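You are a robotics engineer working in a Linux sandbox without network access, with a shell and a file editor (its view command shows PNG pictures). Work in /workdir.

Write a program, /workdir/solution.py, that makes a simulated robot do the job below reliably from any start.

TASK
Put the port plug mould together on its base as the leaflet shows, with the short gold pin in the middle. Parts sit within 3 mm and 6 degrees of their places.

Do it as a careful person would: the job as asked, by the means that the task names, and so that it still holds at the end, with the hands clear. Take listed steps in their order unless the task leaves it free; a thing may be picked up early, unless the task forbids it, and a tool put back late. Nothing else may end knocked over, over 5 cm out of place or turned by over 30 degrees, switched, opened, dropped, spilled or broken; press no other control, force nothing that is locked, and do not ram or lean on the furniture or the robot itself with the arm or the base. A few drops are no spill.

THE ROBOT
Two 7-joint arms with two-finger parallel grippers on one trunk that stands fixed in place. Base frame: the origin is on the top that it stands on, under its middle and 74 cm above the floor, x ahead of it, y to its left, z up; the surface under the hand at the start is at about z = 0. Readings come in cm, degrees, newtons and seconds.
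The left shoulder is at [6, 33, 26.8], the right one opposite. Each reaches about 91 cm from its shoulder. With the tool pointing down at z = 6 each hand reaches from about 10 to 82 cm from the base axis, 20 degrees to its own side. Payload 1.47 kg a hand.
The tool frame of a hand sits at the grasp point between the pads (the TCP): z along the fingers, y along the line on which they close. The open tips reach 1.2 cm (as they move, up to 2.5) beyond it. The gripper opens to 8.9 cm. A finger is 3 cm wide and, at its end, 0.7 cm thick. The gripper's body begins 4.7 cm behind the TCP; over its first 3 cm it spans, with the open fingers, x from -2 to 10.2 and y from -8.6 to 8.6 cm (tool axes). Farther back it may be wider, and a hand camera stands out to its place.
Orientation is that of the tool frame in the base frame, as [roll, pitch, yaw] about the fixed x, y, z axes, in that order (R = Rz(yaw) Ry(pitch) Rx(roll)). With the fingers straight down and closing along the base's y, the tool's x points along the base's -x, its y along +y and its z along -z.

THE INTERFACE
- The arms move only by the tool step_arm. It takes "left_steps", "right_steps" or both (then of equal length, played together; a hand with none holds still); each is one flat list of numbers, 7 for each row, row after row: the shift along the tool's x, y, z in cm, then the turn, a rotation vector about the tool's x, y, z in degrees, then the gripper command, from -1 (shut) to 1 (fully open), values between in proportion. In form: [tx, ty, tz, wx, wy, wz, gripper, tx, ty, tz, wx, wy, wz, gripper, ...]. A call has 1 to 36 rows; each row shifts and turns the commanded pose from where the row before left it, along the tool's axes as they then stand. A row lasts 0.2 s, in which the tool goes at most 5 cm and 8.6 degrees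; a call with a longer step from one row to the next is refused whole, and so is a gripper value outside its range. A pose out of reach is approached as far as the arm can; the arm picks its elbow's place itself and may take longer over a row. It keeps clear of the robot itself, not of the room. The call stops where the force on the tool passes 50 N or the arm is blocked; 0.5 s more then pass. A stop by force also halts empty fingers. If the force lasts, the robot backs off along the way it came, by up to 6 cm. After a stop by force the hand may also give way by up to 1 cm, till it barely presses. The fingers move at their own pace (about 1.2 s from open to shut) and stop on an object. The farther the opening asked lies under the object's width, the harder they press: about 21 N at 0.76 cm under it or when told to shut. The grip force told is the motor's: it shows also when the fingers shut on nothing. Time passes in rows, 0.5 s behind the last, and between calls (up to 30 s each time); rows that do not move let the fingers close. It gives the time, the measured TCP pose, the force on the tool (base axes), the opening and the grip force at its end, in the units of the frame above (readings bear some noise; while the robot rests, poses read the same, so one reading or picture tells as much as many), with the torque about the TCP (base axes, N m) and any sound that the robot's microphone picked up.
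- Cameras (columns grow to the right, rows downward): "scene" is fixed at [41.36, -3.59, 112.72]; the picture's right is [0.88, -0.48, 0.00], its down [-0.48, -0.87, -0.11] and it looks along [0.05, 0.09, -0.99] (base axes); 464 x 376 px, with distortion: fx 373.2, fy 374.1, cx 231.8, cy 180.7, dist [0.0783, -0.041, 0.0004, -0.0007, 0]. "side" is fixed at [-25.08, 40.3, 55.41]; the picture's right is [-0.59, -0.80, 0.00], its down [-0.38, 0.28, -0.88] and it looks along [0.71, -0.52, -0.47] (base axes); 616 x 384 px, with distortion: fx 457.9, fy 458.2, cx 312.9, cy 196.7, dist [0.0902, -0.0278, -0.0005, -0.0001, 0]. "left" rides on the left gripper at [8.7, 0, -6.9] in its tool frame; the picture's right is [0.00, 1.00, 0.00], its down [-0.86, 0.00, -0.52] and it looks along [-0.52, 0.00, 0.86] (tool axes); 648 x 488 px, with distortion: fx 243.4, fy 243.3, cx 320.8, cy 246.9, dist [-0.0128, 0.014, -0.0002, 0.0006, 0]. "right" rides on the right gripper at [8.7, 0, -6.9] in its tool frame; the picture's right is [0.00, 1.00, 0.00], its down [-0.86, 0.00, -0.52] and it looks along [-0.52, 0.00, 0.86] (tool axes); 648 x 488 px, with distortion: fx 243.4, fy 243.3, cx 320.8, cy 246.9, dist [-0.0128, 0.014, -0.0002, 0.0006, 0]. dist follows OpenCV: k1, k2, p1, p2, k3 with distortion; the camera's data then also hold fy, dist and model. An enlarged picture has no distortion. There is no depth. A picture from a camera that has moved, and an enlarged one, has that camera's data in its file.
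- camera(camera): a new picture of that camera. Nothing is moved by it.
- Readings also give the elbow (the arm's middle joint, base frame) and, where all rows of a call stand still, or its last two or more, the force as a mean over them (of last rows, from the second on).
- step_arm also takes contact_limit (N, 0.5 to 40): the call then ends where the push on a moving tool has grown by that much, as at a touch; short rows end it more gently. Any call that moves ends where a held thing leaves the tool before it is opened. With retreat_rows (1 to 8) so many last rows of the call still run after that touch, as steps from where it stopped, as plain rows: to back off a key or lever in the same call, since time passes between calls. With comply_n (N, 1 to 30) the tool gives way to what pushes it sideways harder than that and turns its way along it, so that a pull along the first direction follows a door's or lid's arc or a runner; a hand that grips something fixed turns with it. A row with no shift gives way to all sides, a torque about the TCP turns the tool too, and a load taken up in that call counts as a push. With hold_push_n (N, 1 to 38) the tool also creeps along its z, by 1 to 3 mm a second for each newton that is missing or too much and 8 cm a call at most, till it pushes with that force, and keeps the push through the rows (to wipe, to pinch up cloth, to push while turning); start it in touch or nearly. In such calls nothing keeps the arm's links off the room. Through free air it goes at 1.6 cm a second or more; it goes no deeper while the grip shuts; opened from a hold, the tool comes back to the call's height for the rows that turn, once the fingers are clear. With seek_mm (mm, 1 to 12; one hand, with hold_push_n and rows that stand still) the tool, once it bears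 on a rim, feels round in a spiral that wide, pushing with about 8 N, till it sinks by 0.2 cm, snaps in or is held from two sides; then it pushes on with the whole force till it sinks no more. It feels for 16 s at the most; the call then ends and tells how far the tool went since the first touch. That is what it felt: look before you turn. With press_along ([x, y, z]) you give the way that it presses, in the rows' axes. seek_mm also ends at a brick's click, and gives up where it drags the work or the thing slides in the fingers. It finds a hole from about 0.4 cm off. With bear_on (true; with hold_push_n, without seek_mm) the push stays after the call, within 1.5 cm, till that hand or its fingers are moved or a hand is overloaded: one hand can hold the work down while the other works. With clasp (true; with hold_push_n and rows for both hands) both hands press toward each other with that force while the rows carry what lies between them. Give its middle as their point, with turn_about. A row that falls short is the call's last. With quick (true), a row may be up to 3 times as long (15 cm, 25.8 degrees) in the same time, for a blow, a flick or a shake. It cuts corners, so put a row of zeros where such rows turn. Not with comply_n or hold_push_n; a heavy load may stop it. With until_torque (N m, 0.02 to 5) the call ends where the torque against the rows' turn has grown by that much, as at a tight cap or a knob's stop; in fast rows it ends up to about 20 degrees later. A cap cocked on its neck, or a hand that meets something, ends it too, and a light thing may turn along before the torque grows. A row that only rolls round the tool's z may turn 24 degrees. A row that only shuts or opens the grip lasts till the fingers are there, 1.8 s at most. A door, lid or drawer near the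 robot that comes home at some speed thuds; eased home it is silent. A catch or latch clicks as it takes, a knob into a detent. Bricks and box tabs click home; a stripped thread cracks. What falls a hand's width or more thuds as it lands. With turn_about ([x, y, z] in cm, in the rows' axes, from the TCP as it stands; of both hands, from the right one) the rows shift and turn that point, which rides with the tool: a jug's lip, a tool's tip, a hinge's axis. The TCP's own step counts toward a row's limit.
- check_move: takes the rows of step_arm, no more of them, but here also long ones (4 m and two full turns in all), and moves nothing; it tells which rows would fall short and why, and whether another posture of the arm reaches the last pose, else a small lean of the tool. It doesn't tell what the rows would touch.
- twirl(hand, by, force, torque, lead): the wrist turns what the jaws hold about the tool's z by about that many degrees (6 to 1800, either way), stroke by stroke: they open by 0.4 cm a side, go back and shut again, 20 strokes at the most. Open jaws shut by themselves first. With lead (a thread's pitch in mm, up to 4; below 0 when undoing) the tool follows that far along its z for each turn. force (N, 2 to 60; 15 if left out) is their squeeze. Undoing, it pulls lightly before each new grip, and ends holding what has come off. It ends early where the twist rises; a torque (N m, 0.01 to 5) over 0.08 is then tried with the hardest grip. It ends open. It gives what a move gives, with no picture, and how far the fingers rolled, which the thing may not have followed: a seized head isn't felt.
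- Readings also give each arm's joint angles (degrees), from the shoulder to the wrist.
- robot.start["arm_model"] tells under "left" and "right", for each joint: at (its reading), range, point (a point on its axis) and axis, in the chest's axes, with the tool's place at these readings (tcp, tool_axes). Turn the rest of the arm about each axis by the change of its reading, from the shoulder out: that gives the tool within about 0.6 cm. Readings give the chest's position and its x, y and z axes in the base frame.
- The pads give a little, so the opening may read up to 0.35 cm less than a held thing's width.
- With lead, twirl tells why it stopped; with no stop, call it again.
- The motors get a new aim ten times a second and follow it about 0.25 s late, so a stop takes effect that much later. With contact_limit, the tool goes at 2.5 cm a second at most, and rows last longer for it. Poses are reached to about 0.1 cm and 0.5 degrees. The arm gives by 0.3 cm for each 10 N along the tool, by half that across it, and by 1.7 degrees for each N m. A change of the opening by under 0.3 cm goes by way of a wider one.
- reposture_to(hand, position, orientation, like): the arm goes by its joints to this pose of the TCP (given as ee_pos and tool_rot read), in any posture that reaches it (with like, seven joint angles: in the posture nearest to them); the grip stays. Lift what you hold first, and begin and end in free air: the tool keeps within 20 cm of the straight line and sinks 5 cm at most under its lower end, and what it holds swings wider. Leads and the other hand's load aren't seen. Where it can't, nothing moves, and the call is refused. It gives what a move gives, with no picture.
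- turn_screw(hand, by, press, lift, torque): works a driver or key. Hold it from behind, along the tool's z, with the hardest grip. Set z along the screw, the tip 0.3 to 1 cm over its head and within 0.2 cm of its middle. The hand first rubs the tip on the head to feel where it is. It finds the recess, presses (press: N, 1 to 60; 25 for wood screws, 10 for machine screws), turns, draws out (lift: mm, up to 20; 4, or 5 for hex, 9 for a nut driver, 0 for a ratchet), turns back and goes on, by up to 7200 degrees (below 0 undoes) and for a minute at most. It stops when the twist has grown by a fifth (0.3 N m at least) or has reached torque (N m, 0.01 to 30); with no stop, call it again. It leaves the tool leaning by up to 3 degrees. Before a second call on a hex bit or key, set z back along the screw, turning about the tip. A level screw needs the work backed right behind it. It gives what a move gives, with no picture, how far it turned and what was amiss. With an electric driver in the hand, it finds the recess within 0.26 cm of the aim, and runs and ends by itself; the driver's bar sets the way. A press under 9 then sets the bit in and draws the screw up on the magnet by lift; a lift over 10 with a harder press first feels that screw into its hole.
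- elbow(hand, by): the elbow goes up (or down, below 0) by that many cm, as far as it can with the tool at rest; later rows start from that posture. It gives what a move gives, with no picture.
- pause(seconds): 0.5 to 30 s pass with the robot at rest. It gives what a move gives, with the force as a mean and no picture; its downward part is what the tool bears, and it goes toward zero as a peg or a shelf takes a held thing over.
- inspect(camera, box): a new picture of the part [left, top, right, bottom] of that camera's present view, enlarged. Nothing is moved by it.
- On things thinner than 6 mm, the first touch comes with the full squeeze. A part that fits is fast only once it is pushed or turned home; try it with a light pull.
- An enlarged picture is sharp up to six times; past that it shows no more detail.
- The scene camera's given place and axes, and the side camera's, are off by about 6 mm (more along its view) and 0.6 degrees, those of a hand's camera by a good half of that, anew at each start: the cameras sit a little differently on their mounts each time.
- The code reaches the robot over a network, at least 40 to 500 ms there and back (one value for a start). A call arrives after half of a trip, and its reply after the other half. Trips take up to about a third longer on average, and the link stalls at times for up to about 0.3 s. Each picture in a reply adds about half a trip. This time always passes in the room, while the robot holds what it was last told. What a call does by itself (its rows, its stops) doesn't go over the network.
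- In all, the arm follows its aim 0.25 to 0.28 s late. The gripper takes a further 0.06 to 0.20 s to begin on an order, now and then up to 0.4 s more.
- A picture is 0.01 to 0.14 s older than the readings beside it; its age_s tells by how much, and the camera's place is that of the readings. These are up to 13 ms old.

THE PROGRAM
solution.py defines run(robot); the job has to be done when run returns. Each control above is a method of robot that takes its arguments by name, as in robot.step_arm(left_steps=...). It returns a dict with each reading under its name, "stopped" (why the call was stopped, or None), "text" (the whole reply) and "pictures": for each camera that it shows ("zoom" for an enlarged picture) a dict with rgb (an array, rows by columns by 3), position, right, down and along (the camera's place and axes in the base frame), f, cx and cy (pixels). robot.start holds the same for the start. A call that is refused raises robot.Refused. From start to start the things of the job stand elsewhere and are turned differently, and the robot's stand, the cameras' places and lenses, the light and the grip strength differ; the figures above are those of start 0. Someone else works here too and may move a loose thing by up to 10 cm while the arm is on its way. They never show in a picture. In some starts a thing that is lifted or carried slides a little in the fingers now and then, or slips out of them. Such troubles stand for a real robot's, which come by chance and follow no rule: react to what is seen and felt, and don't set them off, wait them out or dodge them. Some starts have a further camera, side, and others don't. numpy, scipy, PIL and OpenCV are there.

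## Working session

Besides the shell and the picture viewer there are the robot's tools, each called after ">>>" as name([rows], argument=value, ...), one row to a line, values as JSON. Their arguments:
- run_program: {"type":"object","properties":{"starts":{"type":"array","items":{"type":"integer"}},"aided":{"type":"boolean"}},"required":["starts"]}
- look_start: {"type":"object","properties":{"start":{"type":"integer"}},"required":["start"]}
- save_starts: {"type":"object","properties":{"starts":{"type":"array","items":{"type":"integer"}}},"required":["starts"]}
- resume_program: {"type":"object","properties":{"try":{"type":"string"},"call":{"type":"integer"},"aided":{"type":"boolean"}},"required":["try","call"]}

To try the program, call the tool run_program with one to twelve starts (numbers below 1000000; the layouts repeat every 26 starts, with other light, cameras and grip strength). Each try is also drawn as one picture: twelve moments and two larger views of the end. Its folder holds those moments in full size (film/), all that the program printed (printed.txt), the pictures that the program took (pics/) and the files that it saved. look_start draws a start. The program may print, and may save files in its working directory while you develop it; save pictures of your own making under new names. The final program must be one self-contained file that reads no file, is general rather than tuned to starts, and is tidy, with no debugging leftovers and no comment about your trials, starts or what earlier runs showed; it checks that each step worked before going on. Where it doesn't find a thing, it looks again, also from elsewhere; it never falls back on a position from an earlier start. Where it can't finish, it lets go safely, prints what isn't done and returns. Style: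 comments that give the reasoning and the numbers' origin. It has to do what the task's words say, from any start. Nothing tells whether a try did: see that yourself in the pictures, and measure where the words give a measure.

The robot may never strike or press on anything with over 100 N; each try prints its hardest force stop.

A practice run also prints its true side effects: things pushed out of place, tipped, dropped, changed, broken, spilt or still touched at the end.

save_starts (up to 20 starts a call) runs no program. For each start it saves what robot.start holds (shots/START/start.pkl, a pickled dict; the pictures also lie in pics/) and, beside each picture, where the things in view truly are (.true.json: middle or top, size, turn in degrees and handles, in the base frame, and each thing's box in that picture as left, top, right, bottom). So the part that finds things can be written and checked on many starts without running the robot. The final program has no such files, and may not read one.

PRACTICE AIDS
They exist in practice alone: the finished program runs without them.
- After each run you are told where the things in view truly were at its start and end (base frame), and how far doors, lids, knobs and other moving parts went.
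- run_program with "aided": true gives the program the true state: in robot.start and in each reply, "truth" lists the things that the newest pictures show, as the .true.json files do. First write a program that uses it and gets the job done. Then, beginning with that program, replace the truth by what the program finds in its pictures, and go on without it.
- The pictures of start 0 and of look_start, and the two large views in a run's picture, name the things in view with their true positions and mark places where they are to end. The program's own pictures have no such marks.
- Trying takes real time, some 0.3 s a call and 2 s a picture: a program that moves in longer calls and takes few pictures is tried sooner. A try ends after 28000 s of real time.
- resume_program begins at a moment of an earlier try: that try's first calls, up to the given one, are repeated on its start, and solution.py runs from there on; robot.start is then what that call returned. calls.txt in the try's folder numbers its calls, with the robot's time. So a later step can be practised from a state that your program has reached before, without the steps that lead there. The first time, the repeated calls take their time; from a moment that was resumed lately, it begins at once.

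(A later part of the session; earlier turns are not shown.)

```bash
cd /workdir; cat src/40_plan.py
```

```text
# ---------------------------------------------------------------------------
# Planning: ways for one arm that keep clear of the room, the robot and the parts
# ---------------------------------------------------------------------------

DOWN = turn("y", 180)
CARRY_HEIGHT = 14.5     # loads and finger tips travel 3 cm over the pillars
TIP_CLEARANCE = 0.18    # between the finger tips and what a part rests on: the arm's error in height
FALL = 0.4              # how far over the table a squat part may be let go
BENT = 33               # degrees of the fourth joint; at 23 the arm is straight and can't be steered
DETOUR = 100            # the cost of a way round the mast, over which a part is carried high: more than all else
# Upper arm upright, hand high and turned a little inward: clear of the wall and of the other arm's work.
PARKED = np.array([15.0, 0, 0, 55, 0, 115, 0])


class Space:
    """What one arm must keep clear of. Its gaps are what is left over the margins, in cm."""

    def __init__(self, chain, table, room, other_arm, things, touches):
        self.chain, self.to_table = chain, inverse(table)
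        self.room, self.other_arm, self.touches = room, other_arm, touches
        self.mould = Thing(Shape([(-10, 10, -5, 5, 0, 13)]), table)
        self.tall = [thing for thing in things if moved(thing.pose, thing.shape.corners())[:, 2].max() > 5]
        self.loose = np.vstack([moved(thing.pose, thing.shape.skin()) for thing in things])
        # The margins stand for what is not known of the places: of the mast, the leaflet and the other arm.
        balls = [np.insert(moved(thing.pose, thing.shape.skin()), 3, 0.5 if thing.shape is MAST else 1.2, axis=1)
                 for thing in room]
        balls += [MAST.balls + (0, 0, 0, 1.2), other_arm[0].shape.balls + (0, 0, 0, 3)]
        balls.append(np.insert(moved(other_arm[1].pose, other_arm[1].shape.corners()), 3, 5, axis=1))
        self.balls = np.vstack(balls)

    def _walls(self, points):
        local = moved(self.to_table, points)
        return np.minimum(TABLE_HIGH[1] - local[..., 1], local[..., 0] - TABLE_LOW[0])

    def arm_gaps(self, postures, hand):
        link, radii = self.chain.link_of, self.chain.radii
        centres = self.chain.balls(postures)
        moving = centres[:, link >= 2]
        gaps = [self._walls(moving) - 1.5, moving[..., 2] - 6, self.mould.distance(moving) - 1.5]
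        gaps += [thing.distance(moving) - 1.5 for thing in self.room + self.tall]
        gaps += [thing.distance(moving) - 3 for thing in self.other_arm]
        gaps = (np.min(gaps, 0) - radii[link >= 2]).min(1)
        # The wrist and the hand against the same arm's foot and shoulder.
        near, far = link <= 2, link >= 5
        apart = length(centres[:, near, None] - centres[:, None, far]) - radii[near, None] - radii[far]
        tools = self.chain.tools(postures)
        to_hand = hand.distance((centres[:, link <= 3] - tools[:, None, :3, 3]) @ tools[:, :3, :3]) - radii[link <= 3]
        return np.min([gaps, apart.min((1, 2)) - 1, to_hand.min(1) - 1.5], 0)

    def hand_gaps(self, tools, hand, margin):
        """The margin is the one to keep from the parts. Gaps over 2 cm all read 2."""
        corners = hand.corners()
        placed = corners @ tools[:, :3, :3].transpose(0, 2, 1) + tools[:, None, :3, 3]
        gaps = np.minimum(self._walls(placed).min(1) - 1.5, 2)
        # The tips may come close to the table, so it only counts once they would touch.
        gaps[placed[..., 2].min(1) < 0.1] = -1
        # Within 0.6 cm and 12 degrees of a pose in which it has met something, the hand would do so again.
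        for touch in self.touches:
            gaps[(length((tools - touch)[:, :3].transpose(0, 2, 1)) < (0.2, 0.2, 0.2, 0.6)).all(1)] = -1
        balls = np.vstack([self.balls, np.insert(self.loose, 3, margin, axis=1)])
        around, own = (Shape([np.column_stack([points.min(0), points.max(0)])]) for points in (placed.reshape(-1, 3), corners))
        balls = balls[around.distance(balls[:, :3]) < balls[:, 3] + 2]
        for i, tool in enumerate(tools):
            local = (balls[:, :3] - tool[:3, 3]) @ tool[:3, :3]
            close = own.distance(local) < balls[:, 3] + gaps[i]
            if close.any():
                gaps[i] = min(gaps[i], (hand.distance(local[close]) - balls[close, 3]).min())
        return gaps

    def allowed(self, postures):
        """Which postures are well away from those that the controller has turned down."""
        return (np.abs(postures[:, None] - self.chain.refused).max(2) > 6).all(1)

    def route(self, start, goal, hand, chance):
        """Postures to pass, with straight joint moves between them; None if there is no way."""
        ends = np.array([start, goal])
        end_gaps = np.array([self.arm_gaps(ends, hand), self.hand_gaps(self.chain.tools(ends), hand, 2)])
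        lowest = min(CARRY_HEIGHT - 1, self._lowest(ends, hand).min() - 0.5)

        def free(postures):
            # From an end that is inside a margin, the way must get out of it by 1 cm for each 15 degrees.
            away = np.abs(postures[:, None] - ends).max(2)
            arm_floor, hand_floor = np.minimum((end_gaps[:, None] - 0.2 + away / 15).min(2), 0)
            good = (self._lowest(postures, hand) > lowest) & (self.arm_gaps(postures, hand) > arm_floor)
            good &= self.allowed(postures) & (postures[:, 3] > BENT) | (away[:, 0] < 12)
            if good.any():
                good[good] = self.hand_gaps(self.chain.tools(postures[good]), hand, 2) > hand_floor[good]
            return good

        def advance(a, b):
            """How far a straight move from a gets toward b."""
            way = np.linspace(a, b, 3 + int(np.abs((b - a) * JOINT_SWEEP).sum() / 3))
            for at in range(1, len(way), 12):
                good = free(way[at:at + 12])
                if not good.all():
                    return way[max(at + good.argmin() - 2, 0)], False
            return b, True

        def shortened(way):
            """The way without its start, and without every posture that it can do without."""
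            kept, at = [], 0
            while at < len(way) - 1:
                at = next(i for i in range(len(way) - 1, at, -1) if i == at + 1 or advance(way[at], way[i])[1])
                kept.append(way[at])
            return kept

        # Mostly the straight way does, or one with the upper arm raised a little at its ends.
        for lift in np.outer((0, 5, 12, 22), (0, -1, 0, 0, 0, 0, 0)):
            way = [start, start + lift, goal + lift, goal]
            if all(advance(a, b)[1] for a, b in zip(way, way[1:])):
                return shortened(way)
        # Else a tree grows from each end, by turns toward a random posture and toward the other, till they meet.
        trees, low, high = ([[start]], [[goal]]), self.chain.range[:, 0] + 12, self.chain.range[:, 1] - 12
        mine = [start]
        for count in range(1500):
            other = min(trees[1 - count % 2], key=lambda way: length((way[-1] - mine[-1]) * JOINT_SWEEP))
            end, met = advance(other[-1], mine[-1])
            if met:
                return shortened(other + mine[::-1] if count % 2 else mine + other[::-1])
            trees[1 - count % 2].append(other + [end])
            spread = chance.normal(size=7) * JOINT_SPREAD * chance.uniform(0.3, 1 + min(count / 100, 2))
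            # An arm gets past the mast by standing up, so half of the random postures lie on the way to that.
            root = ends[1 - count % 2]
            toward = np.append(root[0], PARKED[1:]) if chance.random() < 0.5 else ends[count % 2]
            via = np.clip(root + chance.uniform(0, 1.2) * (toward - root) + spread, low, high)
            near = min(trees[1 - count % 2], key=lambda way: length((way[-1] - via) * JOINT_SWEEP))
            mine = near + [advance(near[-1], via)[0]]
            trees[1 - count % 2].append(mine)
        return None

    def _lowest(self, postures, hand):
        tools = self.chain.tools(postures)
        return (tools[:, 2, :3] @ hand.corners().T).min(1) + tools[:, 2, 3]

    def postures(self, tools, hand, now, chance=None):
        """Postures that reach the tool poses, as (cost, which pose, posture), the best first.

        They are plain elbow-up ones; with chance, any that random guesses lead to.
        """
        if not len(tools):
            return []
        if chance is None:
            which = np.tile(np.arange(len(tools)), 7)
            guesses = self.chain.guesses(tools[which], np.repeat((0, 20, -20, 45, -45, 75, -75), len(tools)))
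        else:
            which = np.arange(400) % len(tools)
            guesses = self.chain.guesses(tools[which], 0) + chance.normal(size=(400, 7)) * (35, 25, 50, 20, 80, 40, 60)
        found, good = self.chain.solve(tools[which], guesses, swivel=chance is not None)
        good &= self.allowed(found) & (found[:, 3] > BENT + 1) & (np.abs(found[:, ::2]).max(1) < 155)
        # At 0 of its sixth joint the wrist is straight and hard to steer, so that is for the last resort.
        good &= (np.abs(found[:, 5]) > 12) | (chance is not None)
        if not good.any():
            return []
        found, which = found[good], which[good]
        gaps = self.arm_gaps(found, hand)
        costs = (np.abs(found[:, 2]) / 40 + np.abs(found[:, 4]) / 120 + np.maximum(np.abs(found[:, 6]) - 100, 0) / 25
                 + np.maximum(55 - found[:, 3], 0) / 10 + np.maximum(found[:, 3] - 150, 0) / 5
                 + np.maximum(20 - found[:, 5], 0) / 10 + 3 * self.chain.overhead(found) + DETOUR * self.chain.behind_mast(found)
                 + np.maximum(3 - gaps, 0) + np.abs((found - now) * JOINT_SWEEP).sum(1) / 150)
        return [(costs[i], which[i], found[i]) for i in np.argsort(costs) if gaps[i] > 0]

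    def follow(self, posture, tools, hand):
        """The posture after the tool has passed these poses, or None if the arm can't or would touch."""
        way = [posture]
        for tool in tools:
            found, good = self.chain.solve(tool[None], [way[-1]])
            if not good[0] or found[0, 3] < BENT:
                return None
            way.append(found[0])
        way = np.array(way)
        return way[-1] if self.arm_gaps(way, hand).min() > 0 and self.allowed(way).all() else None


# Roughly how far each joint swings the hand, in cm for a degree; and how widely to try it for a way round.
JOINT_SWEEP = np.array([1.0, 1.0, 0.7, 0.8, 0.4, 0.4, 0.2])
JOINT_SPREAD = np.array([20, 20, 25, 25, 20, 20, 30])


class Hold:
    """A part's pose in the tool frame, and its width between the pads."""

    def __init__(self, kind, pose, width):
        self.kind, self.pose, self.width = kind, pose, width

    def tool(self, pose):
        """Where the tool is when the part is at that pose."""
        return pose @ inverse(self.pose)

    def laden(self, hand):
        """The hand's shape with a box round the part."""
        corners = moved(self.pose, self.kind.shape.corners())
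        return Shape(np.vstack([hand.boxes, [np.column_stack([corners.min(0), corners.max(0)])]]))


def pad_points(tool, width):
    return moved(tool, grid(spaced(-1.6, 1.6, 0.1), [0], finger_tips(width) - spaced(0, 4, 0.1)))


def standing_hold(kind, tilt, width, yaw):
    """A hold on a standing part, evenly about its middle. The hand leans by tilt, its camera upward."""
    tool = turn("z", yaw) @ DOWN @ turn("y", tilt)
    pad = pad_points(tool, width)
    # A leaning pad touches with a corner only, so it goes deeper where the part allows.
    deepest = max(kind.height - kind.bite - abs(tilt) / 45 * (kind is not INSERT), TIP_CLEARANCE)
    rise = deepest - pad[:, 2].min()
    touching = pad[pad[:, 2] + rise <= kind.height]
    return Hold(kind, inverse(shift(*-touching[:, :2].mean(0), rise) @ tool), width)


def corner_hold(kind, tilt):
    """A hold with the pads' upper corners, which keeps the hand farthest from what stands behind the part."""
    tool = DOWN @ turn("y", tilt)
    # The pads' ends cross the part's axis at this height, 0.6 cm or more from their corners.
    crossing = kind.height - kind.bite * math.cos(math.radians(tilt)) ** 2
    along = min(2.6, (crossing - TIP_CLEARANCE) / math.sin(math.radians(abs(tilt))))
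    point = moved(tool, (math.copysign(along - 1.6, tilt), 0, finger_tips(kind.width)))
    return Hold(kind, inverse(shift(*-point) @ shift(z=crossing) @ tool), kind.width)


def tip_hold(tilt, width, edge, roll=0):
    """No hold, but the finger tips set on a spot: that far apart, and bearing that far toward their lower corners."""
    tool = DOWN @ turn("y", tilt) @ turn("x", roll)
    point = moved(tool, (-edge * np.sign(tilt), 0, finger_tips(width)))
    return Hold(Kind("spot", Shape(rods=[(0, 0, 0.1, 0, 0)]), ()), inverse(shift(*-point) @ tool), width)


def presses(part):
    """Where on a part the finger tips may press to draw it along, and how; the surest first."""
    kind = part.kind
    if kind.radius > 2 * kind.height and abs(part.pose[2, 2]) > 0.9:
        # Tips 3.2 cm apart, which suits the ring too, keep a flat part from turning; the nearer its middle the better.
        corners = np.unique(kind.shape.corners()[:, :2], axis=0)
        end = max(corners[:, 0].max() - 2.5, 0)
        found = [((along, 0, 0), tip_hold(tilt, 3.2, 1.6)) for along in dict.fromkeys((0, end, -end)) for tilt in (0, 25, -25, 45, 60)]
        # At the very end of the arm's reach, they can just press on its nearest corner.
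        corners = corners * (1 - 0.5 / kind.radius) if kind.round else corners - 0.7 * np.sign(corners)
        found += [((*corner, 0), tip_hold(tilt, 0.6, 1.6)) for corner in corners for tilt in (52, 60)]
    else:
        # Under tips that lean by more than twice the table's angle of friction, a round part would roll away.
        found = [((0, 0, along * kind.height), tip_hold(tilt, 0.1, 0.7, roll)) for along in (0, -0.2, 0.2)
                 for tilt, roll in ((0, 0), (25, 0), (-25, 0), (0, 18), (0, -18)) if kind.round and abs(part.pose[2, 2]) < 0.5]
    for offset, hold in found:
        plumb = moved(part.pose, kind.middle + offset) + grid([0], [0], spaced(0, 1.5, 0.03))
        yield plumb[np.argmax(part.distance(plumb) > 0)], hold


def holds(kind):
    """The ways to hold a standing part, in groups from the surest to the least sure."""
    # The spacer block is also narrow enough along the mould's long way.
    ways = [(kind.width, 0)] + [(2.6, 90), (2.6, 270)] * (kind is SPACER)
    groups = [[standing_hold(kind, tilt, *way) for tilt in tilts for way in ways]
              for tilts in ((0,), (15, -15), (30, -30), (45,), (60,))]
    return groups + [[corner_hold(kind, tilt) for tilt in (-22, -32, 37)]] * kind.round


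def profile(kind, axis):
    """A part as pads see it that close along one of its axes: points halfway between them, its width at each,
    and whether a pad can bear there. A round part offers only the line along its side, or the middle of its end.
    """
    rods, extent = kind.shape.rods, np.ptp(kind.shape.corners(), axis=0)
    if kind.round and axis == 1:
        points = grid(np.linspace(-1, 1, 11) * kind.radius, [0], spaced(0, extent[2], 0.05))
        radii = (rods[:, 2] * (rods[:, 3] <= points[:, 2:]) * (points[:, 2:] <= rods[:, 4])).max(1)
        return points, 2 * np.sqrt(np.maximum(radii ** 2 - points[:, 0] ** 2, 0)), points[:, 0] == 0
    half = np.where(np.arange(3) == axis, 0, 0.2 if kind.round else extent / 2)
    points = kind.middle + grid(*[spaced(-size, size, 0.2) for size in half])
    return points, np.full(len(points), kind.height if axis == 2 else extent[axis]), np.full(len(points), True)


def pinches(kind, start, end, across, tilt, step, lifts):
    """Holds in which a part can be taken from one rest and set down in another, each with its merit.

    The pads close along across, one of the part's axes, and the hand leans by tilt at the start. The holds are
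    step apart along the pads, whose tips stay higher by one of the lifts than the table would allow at the end.
    """
    points, widths, bearing = profile(kind, int(np.abs(across).argmax()))
    down = across * (across @ start[2, :3]) - start[2, :3]
    down /= length(down)
    tool = frame(np.column_stack([cross(across, down), across, down]), kind.middle) @ turn("y", tilt)
    if widths.max() > FULL_OPENING - 1 or lean_of(end @ tool) < 180 - 72:
        return
    x, _, z = moved(inverse(tool), points).T
    hand = gripper(widths.max() + 1).corners() - (0, 0, finger_tips(widths.max() + 1))
    for along, lift in itertools.product(spaced(-4.8, 4.8, step), lifts):
        # The tips go as deep as the table allows in both rests, while the part stays 1.5 cm from the palm.
        deep = min(z[np.abs(x - along) < 3].min(initial=9) + 5.5,
                   *[(moved(rest @ tool @ shift(along), hand)[:, 2].min() - TIP_CLEARANCE - rise) / -(rest @ tool)[2, 2]
                     for rest, rise in ((start, max(lift, 0)), (end, lift))])
        outside = np.max([np.abs(x - along) - 1.6, z - deep, deep - 4 - z], 0)
        # The pads meet the widest piece that they cover or nearly cover, and give by 1 mm each.
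        touching = bearing & (outside < 0) & (widths > widths[outside < 0.12].max(initial=0) - 0.2)
        if touching.sum() > 5 and outside[touching].min() < -0.15:
            span, width = math.hypot(np.ptp(x[touching]), np.ptp(z[touching])), widths[touching].max()
            # Held far from its middle, a heavy part would swing.
            merit = min(span, 1.5) - abs(lift) / 2 - 0.02 * (1 + kind.radius) * math.hypot(x[touching].mean(), z[touching].mean())
            yield merit, Hold(kind, inverse(tool @ shift(along, 0, deep - finger_tips(width))), width)


def level_axes(kind, *rests):
    """The part's axes along which pads can close, and are about level, in all these rests."""
    return [sign * axis for axis in np.eye(3)[[1, 0, 2]] for sign in (1, -1)
            if max(abs(axis @ rest[2, :3]) for rest in rests) < 0.3 and not (kind.round and axis[0])]


@functools.cache
def turning_holds(kind, rest):
    """The rest that is a quarter turn nearer to standing, and the holds that lead there, the handiest first."""
    start = kind.rests[rest]
    # A squat part may be let go a little over the table, which lets the pads take more of it.
    lifts = (0, -FALL) if kind.round and kind.height < 3 else (0,)
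    # A plate that stands on end leaves room for the hand only if that leans well away from it.
    tilts = (45, -45, 50, -40) if kind.radius > 4 else (60, -30, 66, -36, 50, -22)
    for index, end in enumerate(kind.rests):
        found = [max(pinches(kind, start, end, across, tilt, 0.1, lifts), key=lambda pair: pair[0], default=None)
                 for tilt in tilts for across in level_axes(kind, start, end) if abs(start[2, :3] @ end[2, :3]) < 0.5]
        if any(found):
            return index, [pair[1] for pair in found if pair]
    return rest, []


@functools.cache
def rescue_holds(kind, rest):
    """Many holds for taking a part out of a tight place and setting it down as it is, the firmest first."""
    rest = kind.rests[rest]
    found = [(merit - abs(tilt) / 150, hold) for tilt in (0, 15, -15, 30, -30, 45, 58, 70) for across in level_axes(kind, rest)
             for merit, hold in pinches(kind, rest, rest, across, tilt, 0.6, (0, 0.3, 0.9))]
    return [hold for _, hold in sorted(found, key=lambda pair: -pair[0])]


class Visit:
    """A checked way for a hand to a part's pose: to the posture, straight to the knee, then down.

    high and knee are shifts from where the way ends; at the knee the finger tips are just over the part.
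    """

    def __init__(self, cost, hand, pose, hold, opening, posture, high, knee):
        self.cost, self.hand, self.pose, self.hold, self.opening = cost, hand, pose, hold, opening
        self.posture, self.high, self.knee = posture, high, knee


def best_visit(space, hand, now, poses, hold, margin=0.25, plays=(0.75, 0.45), chance=None, plumb=False):
    """The best of the part's poses at which this hand can take it up or set it down, or None.

    plays are the gaps to try between each open pad and the part.
    """
    best = None
    poses, tools = np.array(poses), np.array([hold.tool(pose) for pose in poses])
    within = length(tools[:, :3, 3] - WRIST * tools[:, :3, 2] - space.chain.shoulder) < WRIST_REACH
    if not within.any():
        return None
    poses, tools = poses[within], tools[within]
    shut = space.hand_gaps(tools, gripper(hold.width), margin)
    for play in plays:
        opening = min(hold.width + 2 * play, FULL_OPENING)
        shape = gripper(opening)
        gaps = np.minimum(shut, space.hand_gaps(tools, shape, margin))
        free = np.flatnonzero(gaps > 0)
        options = [(cost + 2 * max(1 - gaps[free[i]], 0) + 4 * (plays[0] - play), free[i], posture)
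                   for cost, i, posture in space.postures(tools[free], shape, now, chance)]
        ways = {}
        for cost, i, posture in sorted(options, key=lambda option: option[0])[:20]:
            if best and cost > best.cost:
                break
            # The hand's free ways are the same for all postures, so they are worked out only once.
            ways[i], free_ways = itertools.tee(ways.get(i) or free_ways_up(space, tools[i], hold, shape, margin, plumb))
            for knee, high in free_ways:
                top = space.follow(posture, [shift(*offset) @ tools[i] for offset in np.linspace(knee, high, 4)], shape)
                if top is not None:
                    best = Visit(cost, hand, poses[i], hold, opening, top, high, knee)
                    break
    return best


def free_ways_up(space, tool, hold, shape, margin, plumb):
    """Knees and ends of ways up to carrying height: plumb, or slanting toward the table's middle or the wrist."""
    pose = tool @ hold.pose
    heights = moved(pose, hold.kind.shape.corners())[:, 2]
    tips = moved(tool, gripper(hold.width).corners())[:, 2].min()
    # Pads that lean sideways must leave the part along their own faces.
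    up = (0, 0, 1) - tool[:3, 1] * tool[2, 1] * (abs(tool[2, 1]) > 0.12)
    low = up / up[2] * (heights.max() + 1 - tips)

    def gaps(shape, start, end):
        offsets = np.linspace(start, end, 2 + int(length(end - start) / 0.6))
        return space.hand_gaps(np.array([shift(*offset) @ tool for offset in offsets]), shape, margin)

    # The hand must not graze the part itself, as it could a tall one.
    own = moved(hold.pose, hold.kind.shape.skin()) - (spaced(0, 1, 0.25)[:, None, None] * low) @ tool[:3, :3]
    if hold.kind.size > 5 and lean_of(pose) > 45 and shape.distance(own).min() < 0.1:
        return
    inward, back = space.mould.pose[:2, 3] - tool[:2, 3], -tool[:2, 2]
    slants = [np.zeros(2)]
    if length(back) > 0.1 and not plumb:
        slants += [back * 0.6, back * 1.3]
    if length(inward) > 20 and not plumb:
        slants += [turn("z", aside)[:2, :2] @ inward / length(inward) * share
                   for aside, share in ((0, 0.3), (0, 0.8), (0, 1.6), (35, 1.2), (-35, 1.2))]
    # A knee that is 3 cm higher lets a slanting way pass over the rack or a spacer block.
    for knee in (low, low * (1 + 3 / low[2])):
        if gaps(shape, np.zeros(3), knee).min() <= 0:
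            return
        rise = max(CARRY_HEIGHT - min(tips, heights.min()), knee[2] + 2, 5)
        for slant in list(slants):
            high = np.append(knee[:2] + slant * (rise - knee[2]), rise)
            # Straight up, a part stays within its own outline. On a slant it doesn't, and the arm strays by 3 mm more.
            clear = gaps(hold.laden(shape), knee, high) if slant.any() else gaps(shape, knee, high)
            if (clear > np.minimum(0.15 * np.arange(len(clear)), 0.3) * slant.any()).all():
                slants = [other for other in slants if other is not slant]
                yield knee, high
        if not slants:
            return
```

```bash
cd /workdir; cat src/60_scene.py
```

```text
# ---------------------------------------------------------------------------
# Knowing where everything is, and getting about in it
# ---------------------------------------------------------------------------

# The most telling colours and the largest things first, so that their likes aren't taken for smaller ones.
LOOSE_KINDS = (RACK, CAVITY, COVER, RETAINER, CORE, EJECTOR, SPACER, RING, BUSH, INSERT, SPRING)
PINS = (GOLD_PIN, STEEL_PIN)


class Scene:
    def __init__(self, robot):
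        self.rig = Rig(robot)
        self.chance = np.random.default_rng(0)
        self.base = Part(BASE, None)
        self.room = []
        self.loose, self.placed = [], []
        self.hand = None                 # the one at work; the other is parked
        self.held = self.hold = None     # the part in it, and how it sits there
        self.lost = {}                   # where each kind of part has lately gone missing
        self.touches = []                # the tool poses in which a hand has lately met something unforeseen
        self.came_by = dict.fromkeys(HANDS, [])    # the postures that each arm passed on its last way

    @property
    def table(self):
        """The base's pose, with y toward the wall."""
        return self.base.pose

    def things(self, *but):
        return [thing for thing in [self.base, *self.placed, *self.loose, self.held] if thing and thing not in but]

    def forget(self, *parts):
        self.loose = [part for part in self.loose if part not in parts]

    def rebase(self, pose):
        """Takes a new measure of the base; what has been placed on it goes along."""
        change = pose @ inverse(self.table)
        for part in [self.base] + self.placed:
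            part.pose = change @ part.pose

    # -- getting about ------------------------------------------------------

    def space(self, hand, *but, other_parked=False):
        other = HANDS[hand == "left"]
        body = self.rig.body(other)
        if other_parked:
            chain = self.rig.chains[other]
            body = [Thing(Shape(balls=np.column_stack([chain.balls(PARKED[None])[0], chain.radii]))),
                    Thing(gripper(FULL_OPENING), chain.tools(PARKED[None])[0])]
        return Space(self.rig.chains[hand], self.table, self.room, body, self.things(self.held, *but), self.touches)

    def travel(self, hand, posture):
        """Takes the arm to a posture by a checked way, with the other arm parked."""
        if posture is not PARKED:
            self.park(HANDS[hand == "left"])
            self.hand = hand
        shape = gripper(self.rig.width(hand))
        if self.held and hand == self.hand:
            shape = self.hold.laden(shape)
        space, back = self.space(hand), self.came_by[hand][::-1]
        route = space.route(self.rig.posture(hand), posture, shape, self.chance)
        if route is None and back:
            # The way into a tight place is also a way out of it.
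            route = space.route(back[-1], posture, shape, self.chance)
            route = route and back + route
        if route is None:
            self.rig.chains[hand].refuse(posture)
            raise Setback(f"no way for the {hand} arm")
        self.came_by[hand] = []
        for via in route:
            way = np.linspace(self.rig.posture(hand), via, 20)
            self.came_by[hand].append(way[0])
            # In one long move the elbow may stray by 3 cm, or the controller pick another posture; in short ones they don't.
            ticklish = space.chain.overhead(way).any() or space.arm_gaps(way, shape).min() < 2
            stop = self.rig.swing(hand, via, 1 + ticklish * int((np.abs(via - way[0]) * JOINT_SWEEP).max() / 15))
            if stop:
                raise Setback(stop)

    def park(self, hand):
        if length(self.rig.tool(hand)[:3, 3] - self.rig.chains[hand].tools(PARKED[None])[0, :3, 3]) > 3:
            self.travel(hand, PARKED)

    def aim_camera(self, hand, point, distance, stances):
        """Brings the hand's camera to look at the point, from the best of the stances (heading, tilt).

        At heading 0 the camera is on the hand's far side; at tilt 31 it looks straight down. Gives whether one of them could be reached.
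        """
        rig = self.rig
        away = point - rig.chains[hand].shoulder
        tools = []
        for heading, tilt in stances:
            tool = turn("z", math.degrees(math.atan2(away[1], away[0])) + 180 + heading) @ DOWN @ turn("y", tilt)
            lens = tool @ rig.lenses[hand]
            tools.append(shift(*(point - distance * lens[:3, 2] - lens[:3, 3])) @ tool)
        tools, shape = np.array(tools), gripper(rig.width(hand))
        space = self.space(hand, other_parked=True)
        tools = tools[space.hand_gaps(tools, shape, 2) > 0]
        options = space.postures(tools, shape, rig.posture(hand))
        try:
            if options:
                self.travel(hand, options[0][2])
        except Setback:
            return False
        return bool(options)

    # -- the fixed things ---------------------------------------------------

    def find_room(self):
        """Finds the base and the leaflet; the wall and the table's edges follow from them."""
        rig = self.rig
        views = rig.first
        for attempt in range(3):
            found = [(settle(BASE, pose, view), camera) for camera, view in views.items()
                     for pose in spots(BASE, view, (10, -50), (90, 50), 3)]
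            # The hand cameras are nearer and better placed than the fixed ones, so they come first.
            found = [(f.share + (camera in HANDS), f.pose) for f, camera in found if f.share > 0.6 and f.count > 180]
            base = max(found, key=lambda f: f[0])[1] if found else None
            leaflet = None if base is None else find_leaflet(base, [views[c] for c in views if c != "side"])
            if leaflet is not None:
                self.base.pose = base if (inverse(base) @ leaflet)[1, 3] > 0 else base @ turn("z", 180)
                self.room = [Thing(LEAFLET, leaflet @ LEAFLET_STANCE), Thing(LEAFLET_FOOT, leaflet), Thing(MAST)]
                rig.screens = self.room
                return
            # Nothing is known of the room yet, but straight up is free, and gives a wider view.
            for hand in HANDS:
                rig.line(hand, shift(z=6) @ rig.aims[hand])
            views = {camera: rig.look(camera) for camera in views}
        raise Setback("the base and the leaflet are not to be seen")

    def calibrate(self, hand):
        """Finds how the hand's camera really sits, from the base seen from all round.

        Turning the hand shows the camera's offset; leaning it and changing the distance show its tilt.
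        """
        rig, views = self.rig, []
        self.park(HANDS[hand == "left"])
        rig.open(hand, FULL_OPENING)
        for aside in (0, 25):
            for heading, tilt, distance in ((-110, 0, 27), (-55, -25, 36), (0, 0, 25), (0, 20, 38), (55, -25, 26), (110, 0, 34)):
                stances = [(heading + aside + change, tilt) for change in (0, -20, 20)]
                if self.aim_camera(hand, moved(self.table, (0, 0, 4)), distance, stances):
                    views.append(rig.look_at(hand, self.base))
            # Good fits bear out 0.74 of the edges and more.
            found = len(views) > 3 and fit_mount(self.table, views, rig.mounts[hand], self.loose)
            if found and found.share > 0.62:
                return self.rebase(found.pose)
        raise Setback(f"the {hand} camera could not be calibrated")

    # -- the loose things ---------------------------------------------------

    def missing(self):
        """The kinds of which some part is not accounted for."""
        known = [part.kind for part in self.things()]
        wanted = [RACK] + [step.kind for step in STEPS]
        return [kind for kind in LOOSE_KINDS + PINS if known.count(kind) < wanted.count(kind)]

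    def on_table(self, place):
        local = moved(inverse(self.table), place)[..., :2]
        return (local > TABLE_LOW).all(-1) & (local < TABLE_HIGH).all(-1)

    def overlaps(self, part, depth=0.4):
        skin = moved(part.pose, part.shape.skin())
        return any(thing.distance(skin).min() < -depth or thing.distance(part.middle[None])[0] < 0
                   for thing in self.things(part) + self.room)

    def bears_out(self, part, found, view):
        """Whether the view shows the part there. True fits have 0.7 and more of their edges, false ones under 0.5."""
        return found.share > 0.6 and found.count > 20 and colour_share(part, view, self.things(part)) > 0.35

    def spot_parts(self, camera, wide=None):
        """Looks for the missing parts from where the camera is: the whole view first, then each likely spot closely."""
        if self.missing():
            wide = wide or self.rig.look(camera)
        for kind in self.missing():
            # Pins stand in the rack only.
            if kind not in PINS:
                self.spot_kind(camera, wide, kind)
        self.spot_pins(camera)

    def spot_kind(self, camera, wide, kind):
        corners = moved(self.table, grid(*zip(TABLE_LOW, TABLE_HIGH), [0]))[:, :2]
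        for rough in spots(kind, wide, corners.min(0), corners.max(0), 12):
            middle = np.append(Part(kind, rough).middle[:2], 0.3)
            if kind not in self.missing():
                return
            if not self.on_table(middle) or any(t.distance(middle[None])[0] < 0.3 for t in self.things() + self.room):
                continue
            view = self.rig.look_at(camera, Thing(kind.shape, rough), border=3)
            if view is not None:
                # A small patch of colour tells little of a part's heading.
                found = settle(kind, rough, view, self.things(), swing=15 if kind.radius > 4 else 90)
                part = Part(kind, found.pose)
                # A corner alone would fit a plate either way round.
                whole = view.project(moved(part.pose, kind.shape.corners()))[1].all()
                if whole and self.bears_out(part, found, view) and not self.overlaps(part):
                    self.loose.append(part)

    def spot_pins(self, camera):
        rack = next((part for part in self.loose if part.kind is RACK), None)
        if rack is None or not set(PINS) & set(self.missing()) or not self.refit(camera, rack):
            return
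        for x, y in RACK_HOLES:
            pose = rack.pose @ shift(x, y, RACK_FLOOR)
            if any(length(part.pose[:3, 3] - pose[:3, 3]) < 1 for part in self.loose):
                continue
            view = self.rig.look_at(camera, Thing(STEEL_PIN.shape, pose))
            for kind in PINS:
                if view is not None and kind in self.missing():
                    found = settle(kind, pose, view, self.things(), radius=0.4)
                    part = Part(kind, found.pose, RACK_FLOOR)
                    if self.bears_out(part, found, view):
                        self.loose.append(part)
                        break

    def refit(self, camera, part):
        """Looks closely at a loose part. Gives whether it is there, or None if the view can't tell; if gone, it is forgotten."""
        others = self.things(part)
        view = self.rig.look_at(camera, part)
        if view is None or len(outline(part, view, others)[0]) <= 20:
            return None
        if part.fallen:
            # It has been measured from all sides, which one view may better but can't overrule.
            found = fit(Thing(part.shape, part.resting()), [view], freedom(xy=0.15, yaw=1), others, 0.2, shift(*part.middle))
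        else:
            found = settle(part.kind, part.resting(), view, others, radius=0.8, swing=3)
        if found.share > 0.55:
            part.pose = found.pose
            return True
        return None if part.fallen else self.lose(part)

    def lose(self, part):
        self.lost[part.kind] = part.middle
        self.forget(part, *[pin for pin in self.loose if part.kind is RACK and pin.foot == RACK_FLOOR])
        return False

    def confirm_round(self, hand, place, wide):
        """Makes sure that the parts round a place are still where they were; one may have been moved by 10 cm."""
        for part in list(self.loose):
            others = self.things(part)
            if part.distance(place[None])[0] < 20 and len(outline(part, wide, others)[0]) > 20:
                found = fit(part, [wide], freedom(xy=0.2, yaw=1), others)
                if not self.bears_out(Part(part.kind, found.pose), found, wide):
                    self.refit(hand, part)

    def check_round(self, hand, place):
        """Before the hand goes down at a place: nothing must have come to lie there since its way was planned."""
        wide = self.rig.look(hand)
        self.confirm_round(hand, place, wide)
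        known = len(self.loose)
        self.spot_parts(hand, wide)
        for part in self.loose[known:]:
            if part.distance(place[None])[0] < 15:
                raise Setback(f"the {part.kind.name} has turned up in a new place")

    def look_round(self, point, distance, stances):
        """Aims the camera of the hand at work, or else the other's. Gives whether one of them got there."""
        return any(self.aim_camera(hand, point, distance, list(stances)) for hand in sorted(HANDS, key=lambda h: h != self.hand))

    def views_round(self, point, reach):
        """Four pictures of all within reach of a point: from three sides and from above, or, far out, from the near side."""
        corners = point + grid([-reach, reach], [-reach, reach], [0])
        sides = [(range(heading - 30, heading + 31, 15), (0, -15, 15)) for heading in (-100, 0, 100)]
        sides += [(range(-90, 91, 30), (28,))] + [(range(heading - 15, heading + 16, 15), (50, 65)) for heading in (-50, 50, 0)]
        views = (self.rig.look(self.hand, corners) for side in sides if self.look_round(point, 28, list(itertools.product(*side))))
        return list(itertools.islice(filter(None, views), 4))

    def inspect(self, part):
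        """Looks closely from all sides where a part is thought to be, and takes it as it shows there. Gives whether it does."""
        views = self.views_round(part.middle, part.kind.size + 1.5)
        found, merit = best_guess(part.kind, views, self.things(part), part.middle, 2, self.chance) if views else (None, 0)
        if views: log('EXAMINE close', part.kind.name, _p(found.pose), f'{merit:.2f}', len(views), 'foot', found.foot)
        if merit > 1.15:
            self.forget(part)
            self.loose.append(found)
        return merit > 1.15

    def examine(self, point):
        """Looks for the missing parts round a place, however they may have come to rest: widely, then each closely."""
        views = self.views_round(point, 11)
        for kind in self.missing():
            while views and kind in self.missing():
                part, merit = best_guess(kind, views, self.things(), point, 11, self.chance)
                log('EXAMINE wide', kind.name, _p(part.pose), f'{merit:.2f}', len(views))
                if merit < 0.88 or not self.inspect(part):
                    break

    def odd_spot(self, kind, wide, examined, near=None):
        """Where the view shows something unknown that is like the kind, away from the places examined; or None.

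        With near, only within 30 cm of that place.
        """
        # The table's edges and the plates under the arms look much like bare metal parts.
        plates = Shape(rods=[(*chain.shoulder[:2], 12.5, 0, 2) for chain in self.rig.chains.values()] + [(0, 0, 6, 0, 2)])
        traces = Traces(wide, self.things(), [Thing(BEYOND, self.table), Thing(plates)])
        places = moved(self.table, grid(*[spaced(low, high, 0.4) for low, high in zip(TABLE_LOW, TABLE_HIGH)], [0.5]))
        pixels, inside = wide.project(places)
        x, y = pixels[inside].astype(int).T
        places = places[inside][traces.patches(kind)[y, x, 0] == 1]
        for other in examined:
            places = places[length(places - other) > 8]
        places = places if near is None else places[length(places - near) < 30]
        if len(places):
            pose, rating = hunt(kind, [traces], places * (1, 1, 0), self.chance)[0]
            log('ODD', kind.name, _p(pose), f'{rating:.2f}')
            if rating > 0.8:
                return moved(pose, kind.middle)
        return None

    def overviews(self, distance, tilts, start=None):
        """Wide views from over the table's middle and its ends, then round the mast, which hides much; or from a start outward."""
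        stations = [*moved(self.table, [(0, 5, 0), (30, 0, 0), (-30, 0, 0), (40, 20, 0), (-40, 20, 0), (40, -20, 0),
                                        (-40, -20, 0)]), *np.array([(8, 0, 0), (0, 12, 0), (0, -12, 0)])]
        if start is not None:
            stations = sorted(stations + [start], key=lambda station: length(station - start))
        for station in stations:
            if self.look_round(station, distance, list(itertools.product(range(-120, 121, 30), tilts))):
                yield self.rig.look(self.hand)

    def survey(self):
        """Looks over the table till every part is found."""
        for wide in itertools.chain(self.overviews(48, (-25, -10)), self.overviews(40, (15, 30, 45))):
            self.spot_parts(self.hand, wide)
            if not self.missing():
                return

    def search(self, kind):
        """Looks for a part that may have fallen: first where it went missing, then all over, then again from aslant."""
        last_seen = self.lost.pop(kind) * (1, 1, 0) if kind in self.lost else None
        examined = []

        def clues(wide):
            if last_seen is not None:
                yield from (self.odd_spot(kind, wide, examined, last_seen), last_seen, self.table[:3, 3])
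            yield self.odd_spot(kind, wide, examined)

        for wide in itertools.chain(self.overviews(42, (15, 30, 45), last_seen), self.overviews(34, (-15, 0), last_seen)):
            if last_seen is not None:
                self.confirm_round(self.hand, last_seen, wide)
            known = list(self.loose)
            self.spot_parts(self.hand, wide)
            # One view can't be trusted to tell which way up a part has landed.
            for part in [part for part in self.loose if part not in known and part.kind not in (RACK, *PINS)]:
                self.inspect(part)
            for point in clues(wide) if kind in self.missing() else ():
                if point is not None and all(length(point * (1, 1, 0) - other) > 6 for other in examined):
                    examined.append(point * (1, 1, 0))
                    self.examine(point * (1, 1, 0) + (0, 0, 2))
                    if kind not in self.missing():
                        break
            if kind not in self.missing():
                return
```

```bash
cd /workdir; cat src/65_choose.py src/80_job.py
```

```text
# ---------------------------------------------------------------------------
# Choosing how to get a part to its seat
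# ---------------------------------------------------------------------------

class Move:
    """What to do next with a part. After the visit up it is seated, or set down by the visit down, or drawn along a way."""

    def __init__(self, part, up, down=None, way=None, cost=0.0):
        self.part, self.up, self.down, self.way, self.cost = part, up, down, way, cost


class Planner(Scene):
    @contextlib.contextmanager
    def without(self, *parts):
        """For planning as if these loose parts had been taken away."""
        self.forget(*parts)
        yield
        self.loose += parts

    def visit(self, hand, part, poses, hold, but=(), **options):
        if part and part.fallen:
            # A fallen part lies close to what it rests on or has rolled against.
            options = {"margin": 0.1, "plays": (0.75, 0.45, 0.25), **options}
        space = self.space(hand, part, *but, other_parked=True)
        return best_visit(space, hand, self.rig.posture(hand), poses, hold, **options)

    def step_for(self, part):
        return next(step for step in STEPS[len(self.placed):] if step.kind is part.kind)

    def seat_visit(self, hand, step, hold, but=()):
        """The way to set a part on its seat from that hold, or None; but are things that will be gone by then."""
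        # Only the bush and the ring stand clear of pins and pillars; all else is held from the long sides.
        yaws = range(0, 360, 30 if step.kind in (BUSH, RING) else 180)
        seats = [self.table @ flat(step.x, 0, yaw, step.foot) for yaw in yaws]
        return self.visit(hand, None, seats, hold, but, margin=0.05, plays=(0.4,), plumb=True)

    def free_places(self, hand, part):
        """A few new places for the part, well apart, with room for the fingers, and handy for this arm."""
        room = max(part.kind.radius, part.kind.height / 2) + 3
        spans = [np.arange(low + room + 5, high - room - 5, 2) for low, high in zip(TABLE_LOW, TABLE_HIGH)]
        places = moved(self.table, grid(*spans, [0.2]))
        feet = [Thing(Shape(rods=[(*chain.shoulder[:2], 12, 0, 30)])) for chain in self.rig.chains.values()]
        gaps = np.min([thing.distance(places) for thing in self.things(part)]
                      + [thing.distance(places) - 4 for thing in self.room + feet], 0) - room
        # The arm is most at ease about 48 cm from its shoulder; the nearer the base, the shorter the carry.
        costs = (np.abs(length(places[:, :2] - self.rig.chains[hand].shoulder[:2]) - 48)
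                 + 0.3 * length(places - self.table[:3, 3]) - 2 * np.minimum(gaps, 4))
        chosen = [part.middle[:2]]
        for place in places[gaps > 0][np.argsort(costs[gaps > 0]), :2]:
            if len(chosen) <= 5 and length(place - chosen).min() > 10:
                chosen.append(place)
        return chosen[1:]

    def table_visit(self, hand, part, hold, rest=0, anyhow=False):
        """The way to set the part down from that hold in that rest, or None.

        Unless any way will do, it must be possible to take it from there to its seat, or to its next rest.
        """
        kind = part.kind
        fingers = np.vstack([gripper(hold.width + play).corners() for play in (0, 1)])
        fall = max(TIP_CLEARANCE - moved(hold.tool(kind.rests[rest]), fingers)[:, 2].min(), 0)
        for place in self.free_places(hand, part) if fall < FALL + 0.15 else ():
            poses = [flat(*place, yaw) @ kind.rests[rest] for yaw in range(0, 360, 20)]
            if rest and not anyhow:
                onward = [self.visit(hand, part, poses, later) for later in turning_holds(kind, rest)[1][:3]]
                poses = [twin for visit in onward if visit for twin in Part(kind, visit.pose).twins()]
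            visit = poses and self.visit(hand, part, [shift(z=fall) @ pose for pose in poses], hold)
            if visit and (rest or anyhow or self.plan(part, False, shift(z=-fall) @ visit.pose)):
                return visit
        return None

    def plan(self, part, by_table, pose=None, chance=None):
        """The move that takes a standing part to its seat, or first to a better place on the table; or None.

        pose is where an earlier move would leave the part; with chance, any posture may take it up.
        """
        resting = part if pose is None else Part(part.kind, pose)
        gone = [other for other in self.loose if other is part or other.astray]
        options = []
        for rank, group in enumerate(holds(part.kind)):
            for hold, hand in itertools.product(group, HANDS):
                up = self.visit(hand, resting, resting.twins(), hold, [part], chance=chance)
                down = up and (self.table_visit(hand, part, hold) if by_table else self.seat_visit(hand, self.step_for(part), hold, gone))
                if down:
                    # A change of hands takes a little longer.
                    cost = 3 * rank + up.cost + down.cost + (hand != self.hand)
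                    options.append(Move(part, up, down if by_table else None, cost=cost))
            if any(move.cost < DETOUR for move in options):
                break
        return min(options, key=lambda move: move.cost, default=None)

    def carry(self, part, hold, rest, chance):
        """The move that takes a part in this hold and sets it down in that rest, or None."""
        ups = filter(None, (self.visit(hand, part, part.twins(), hold, chance=chance) for hand in HANDS))
        for up in sorted(ups, key=lambda up: up.cost + 3 * (up.hand != self.hand)):
            down = self.table_visit(up.hand, part, hold, rest)
            if down:
                return Move(part, up, down)
        return None

    def plan_turn(self, part, chance):
        """A move that turns a part that has tipped over a quarter turn toward standing, or None."""
        rest, turning = turning_holds(part.kind, part.rest) if part.rest else (0, [])
        return first_of(self.carry(part, hold, rest, chance) for hold in turning)

    def plan_rescue(self, part, chance):
        """A move that takes a part, as it is and by any hold, to where there is room to work on it; or None."""
        space, tried = self.space(self.hand, part, other_parked=True), []
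        for hold in rescue_holds(part.kind, part.rest):
            tools = hold.tool(part.twins())
            # Where the arm can't reach one hold, it won't reach its near likes either.
            like = sum(length(twist(hold.pose @ inverse(other.pose))) < 5 for other in tried)
            if like < 3 and space.hand_gaps(tools, gripper(hold.width + 0.5), 0.1).max() > 0:
                move = self.carry(part, hold, part.rest, chance)
                if move:
                    return move
                tried.append(hold)
        return None

    def drag_ways(self, part):
        """The free shifts along the table after which the part can be taken up, the shortest first."""
        pose = part.resting()
        skin, others = moved(pose, part.shape.skin()), self.things(part) + self.room
        inward = math.degrees(math.atan2(*(self.table - pose)[1::-1, 3]))
        headings = [inward + aside for aside in (0, 25, -25, 50, -50, 75, -75, 100, -100)]
        if abs(pose[2, 2]) < 0.5:
            # On its side it follows only along its axis.
            headings = [math.degrees(math.atan2(pose[1, 2], pose[0, 2])) + aside for aside in (0, 180, 12, 192, -12, 168)]
        for distance, heading in itertools.product((6, 10, 14, 19), headings):
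            way = moved(turn("z", heading), (distance, 0, 0))
            swept = skin + spaced(0, 1, 1 / distance)[:, None, None] * way
            gaps = np.min([thing.distance(swept) for thing in others], (0, 2))
            # The way must keep 0.6 cm from all else, or nearly as much as the part has now.
            if gaps.min() > min(0.6, gaps[0] - 0.2) and self.on_table(swept).all():
                with self.without(part):
                    # One cm short must do as well, since the part lags a little.
                    helps = self.plan_take([Part(part.kind, shift(*way * (1 - 1 / distance)) @ pose)], None)
                if helps:
                    yield way

    def plan_drag(self, part, chance):
        """A move that draws a part, by pressing on its top, to where it can be taken up; or None."""
        spots = [] if part.astray else list(presses(part))
        ways = spots and list(itertools.islice(self.drag_ways(part), 5))
        for (spot, hold), hand in itertools.product(spots, HANDS) if ways else ():
            above, around = self.space(hand, other_parked=True), self.space(hand, part, other_parked=True)
            # The visit ends 3 mm over the spot.
            poses, shape = [flat(*spot[:2], yaw, spot[2] + 0.3) for yaw in range(0, 360, 10)], gripper(hold.width)
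            while poses and (visit := best_visit(above, hand, self.rig.posture(hand), poses, hold, 0.1, (0,), chance)):
                tool = shift(z=-0.3) @ hold.tool(visit.pose)
                low = around.follow(visit.posture, [shift(*visit.knee) @ tool, tool], shape)
                for way in ways if low is not None else ():
                    line = np.array([shift(*(way * share)) @ tool for share in spaced(0, 1, 0.1)])
                    if around.hand_gaps(line, shape, 0.2).min() > 0 and around.follow(low, line[2::2], shape) is not None:
                        return Move(part, visit, way=way)
                poses = [pose for pose in poses if not np.array_equal(pose, visit.pose)]
        return None

    def plan_take(self, parts, chance, may_seat=True):
        """The best move that takes up one of these parts: the fewer moves are left to its seat, the better."""
        options = []
        for by_table in (False, True) if may_seat else (True,):
            if not any(move.cost < DETOUR for move in options):
                options += filter(None, [self.plan(part, by_table, chance=chance) for part in parts if not part.fallen])
        if options:
            # Setting a part down on the way is worth it only if that saves a detour.
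            return min(options, key=lambda move: move.cost + DETOUR / 2 * bool(move.down))
        return first_of(plan(part, chance) for plan in (self.plan_turn, self.plan_rescue) for part in parts if part.fallen)

    def best_move(self, parts, chance, may_seat=True):
        """A take-up, or else a drag. With chance it is the last resort, in which a poor hold on a standing part will do."""
        return (self.plan_take(parts, chance, may_seat) or first_of(self.plan_drag(part, chance) for part in parts)
                or first_of(self.plan_rescue(part, chance) for part in parts if chance and not part.fallen))

    def choose(self, step):
        """The next move toward this step: with one of its parts, or first with another that is astray or in the way."""
        strays = sorted((part for part in self.loose if part.astray and part.kind is not RACK), key=lambda part: -part.heights().max())
        move = first_of(self.best_move([stray], chance) for chance in (None, self.chance) for stray in strays)
        if move:
            return move
        # Nothing is seated over a part that has come to rest on the mould.
        blocking = [stray for stray in strays if (np.abs(moved(inverse(self.table), stray.middle)[:2]) < (8, 3.5)).all()]
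        parts = blocking or [part for part in self.loose if part.kind is step.kind]
        gaps = {other: min(other.distance(part.middle[None])[0] for part in parts) for other in self.loose
                if other not in parts and other.kind is not RACK and other.foot != RACK_FLOOR}
        near = [other for other in sorted(gaps, key=gaps.get)[:5] if gaps[other] < 18]
        for chance in (None, self.chance):
            move = None if blocking else self.best_move(parts, chance)
            # Else one of its neighbours has to go first, or several.
            for others in [[other] for other in near[:3]] + [near] * (len(near) > 1):
                if move is None:
                    with self.without(*others):
                        helps = self.best_move(parts, chance, not blocking)
                    move = helps and first_of(self.best_move([other], None, may_seat=False) for other in others)
            if move:
                return move
        # It may not lie as is thought, so it is to be found afresh.
        self.lose(parts[0])
        self.touches.clear()
        raise Setback(f"no way to take up the {parts[0].kind.name}")


# ---------------------------------------------------------------------------
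# The job
# ---------------------------------------------------------------------------

class Job(Handler):
    def __init__(self, robot):
        super().__init__(robot)
        self.released = None    # where a part has just left the fingers, unless it was set on the table
        self.tries = 0          # to seat the part from its present hold
        self.searches = 0       # for the next step's part, in vain

    def prepare(self):
        self.find_room()
        # The arm farther from the wall has more room, so it comes last and stays for the survey.
        for hand in sorted(HANDS, key=lambda hand: -moved(inverse(self.table), self.rig.chains[hand].shoulder)[1]):
            self.calibrate(hand)
        self.survey()

    def advance(self):
        """Does the next thing that the job needs."""
        step = STEPS[len(self.placed)]
        self.lost = {kind: place for kind, place in self.lost.items() if kind in self.missing()}
        if self.held:
            self.tries += 1
            visit = self.held.kind is step.kind and self.tries <= 3 and self.seat_visit(self.hand, step, self.hold)
            if not visit:
                return self.put_away()
            self.seat(step, visit)
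            self.released = visit.pose[:3, 3]
        elif self.released is not None:
            self.review(step)
        elif self.lost:
            self.search(next(iter(self.lost)))
        elif not any(part.kind is step.kind for part in self.loose):
            self.searches += 1
            if self.searches > 1:
                raise Stuck(f"the {step.kind.name} is not to be found")
            self.search(step.kind)
        else:
            self.searches = 0
            self.fetch(step)

    def fetch(self, step):
        for part in self.loose:
            # The search for a part may show it on its seat after all.
            if part.kind is step.kind and length(moved(inverse(self.table), part.pose[:3, 3]) - (step.x, 0, step.foot)) < 0.2:
                if part.slant < 2 and not part.rest and (part.kind.round or abs(wrapped(yaw_of(inverse(self.table) @ part.pose), 180)) < 2):
                    self.forget(part)
                    part.pose = self.table @ flat(step.x, 0, 0, step.foot)
                    part.foot = step.foot
                    return self.placed.append(part)
        move = self.choose(step)
        log('=== MOVE', move.part.kind.name, move.up.hand, _p(move.part.pose), 'rest', move.part.rest, 'tool', _p(move.up.hold.tool(move.up.pose)), ('drag', move.way) if move.way is not None else ('put', _p(move.down.pose)) if move.down else 'seat')
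        if move.way is not None:
            return self.drag(move.part, move.up, move.way)
        # A part that is bound for the table is not to be tried on its seat.
        self.tries = 3 * bool(move.down)
        self.take(move.part, move.up)
        if move.down:
            self.set_down(self.visit(self.hand, None, [move.down.pose], self.hold) or move.down)

    def put_away(self):
        """Sets the held part down, to be taken afresh."""
        for anyhow, rest in itertools.product((False, True), range(len(self.held.kind.rests))):
            visit = self.table_visit(self.hand, self.held, self.hold, rest, anyhow)
            if visit:
                return self.set_down(visit)
        raise Setback(f"no place to set the {self.held.kind.name} down")

    def review(self, step):
        """After a part has left the fingers: finds out how far the mould really is."""
        near, self.released = length(self.released[:2] - self.table[:2, 3]) < 10, None
        part = near and step.kind in self.missing() and self.find_seated(step)
        if part:
            self.placed.append(part)
        # The pins stand loose till the retainer plate is on, so any of them may have been knocked over.
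        if self.placed and self.placed[-1].kind in PINS:
            pins, self.placed = self.placed[1:], self.placed[:1]
            self.loose += pins
            for its_step, pin in zip(STEPS[1:], pins):
                self.forget(pin)
                pin = pin if pin is part else self.find_seated(its_step)
                # One that would stand in the way of a missing one must come out again.
                if pin:
                    (self.placed if its_step is STEPS[len(self.placed)] else self.loose).append(pin)

    def recover(self):
        """After a setback: takes note of a part that has left the fingers, and gets the hand clear."""
        self.rig.rest()
        try:
            self.check_grip()
        except Setback:
            self.released = self.lost[self.held.kind] = self.rig.tool(self.hand)[:3, 3]
            self.held = None
            # Shut fingers might still catch on it.
            self.rig.open(self.hand, self.below[0].opening if self.below else FULL_OPENING)
        self.back_out()

    def assemble(self):
        """A step takes three to ten actions, a fall some more; it is given up when they bring no progress."""
        reasons, farthest = [], 0
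        while len(self.placed) < len(STEPS):
            if len(self.placed) > farthest:
                reasons, farthest = [], len(self.placed)
                self.touches.clear()
            reasons.append(None)
            try:
                self.advance()
            except Setback as setback:
                reasons[-1] = str(setback)
                log('SETBACK', setback); print('setback', STEPS[len(self.placed)].kind.name, str(setback)[:100])
                for _ in range(2):
                    with contextlib.suppress(Setback):
                        self.recover()
                        break
            if len(reasons) > 70 or reasons[-1] and reasons.count(reasons[-1]) > 7:
                raise Stuck(reasons[-1] or "too many moves have come to nothing")

    def finish(self):
        """Leaves the hands empty and clear."""
        for action in (self.recover, lambda: self.held and self.put_away(), *[functools.partial(self.park, hand) for hand in HANDS]):
            with contextlib.suppress(Setback):
                action()


def run(robot):
    job = Job(robot)
    try:
        job.prepare()
        job.assemble()
    except (Setback, Stuck) as setback:
        print(f"Stopped: {setback}. Not fitted: {', '.join(step.kind.name for step in STEPS[len(job.placed):])}.")
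    else:
        print("The mould is put together.")
    if job.hand:
        job.finish()
```

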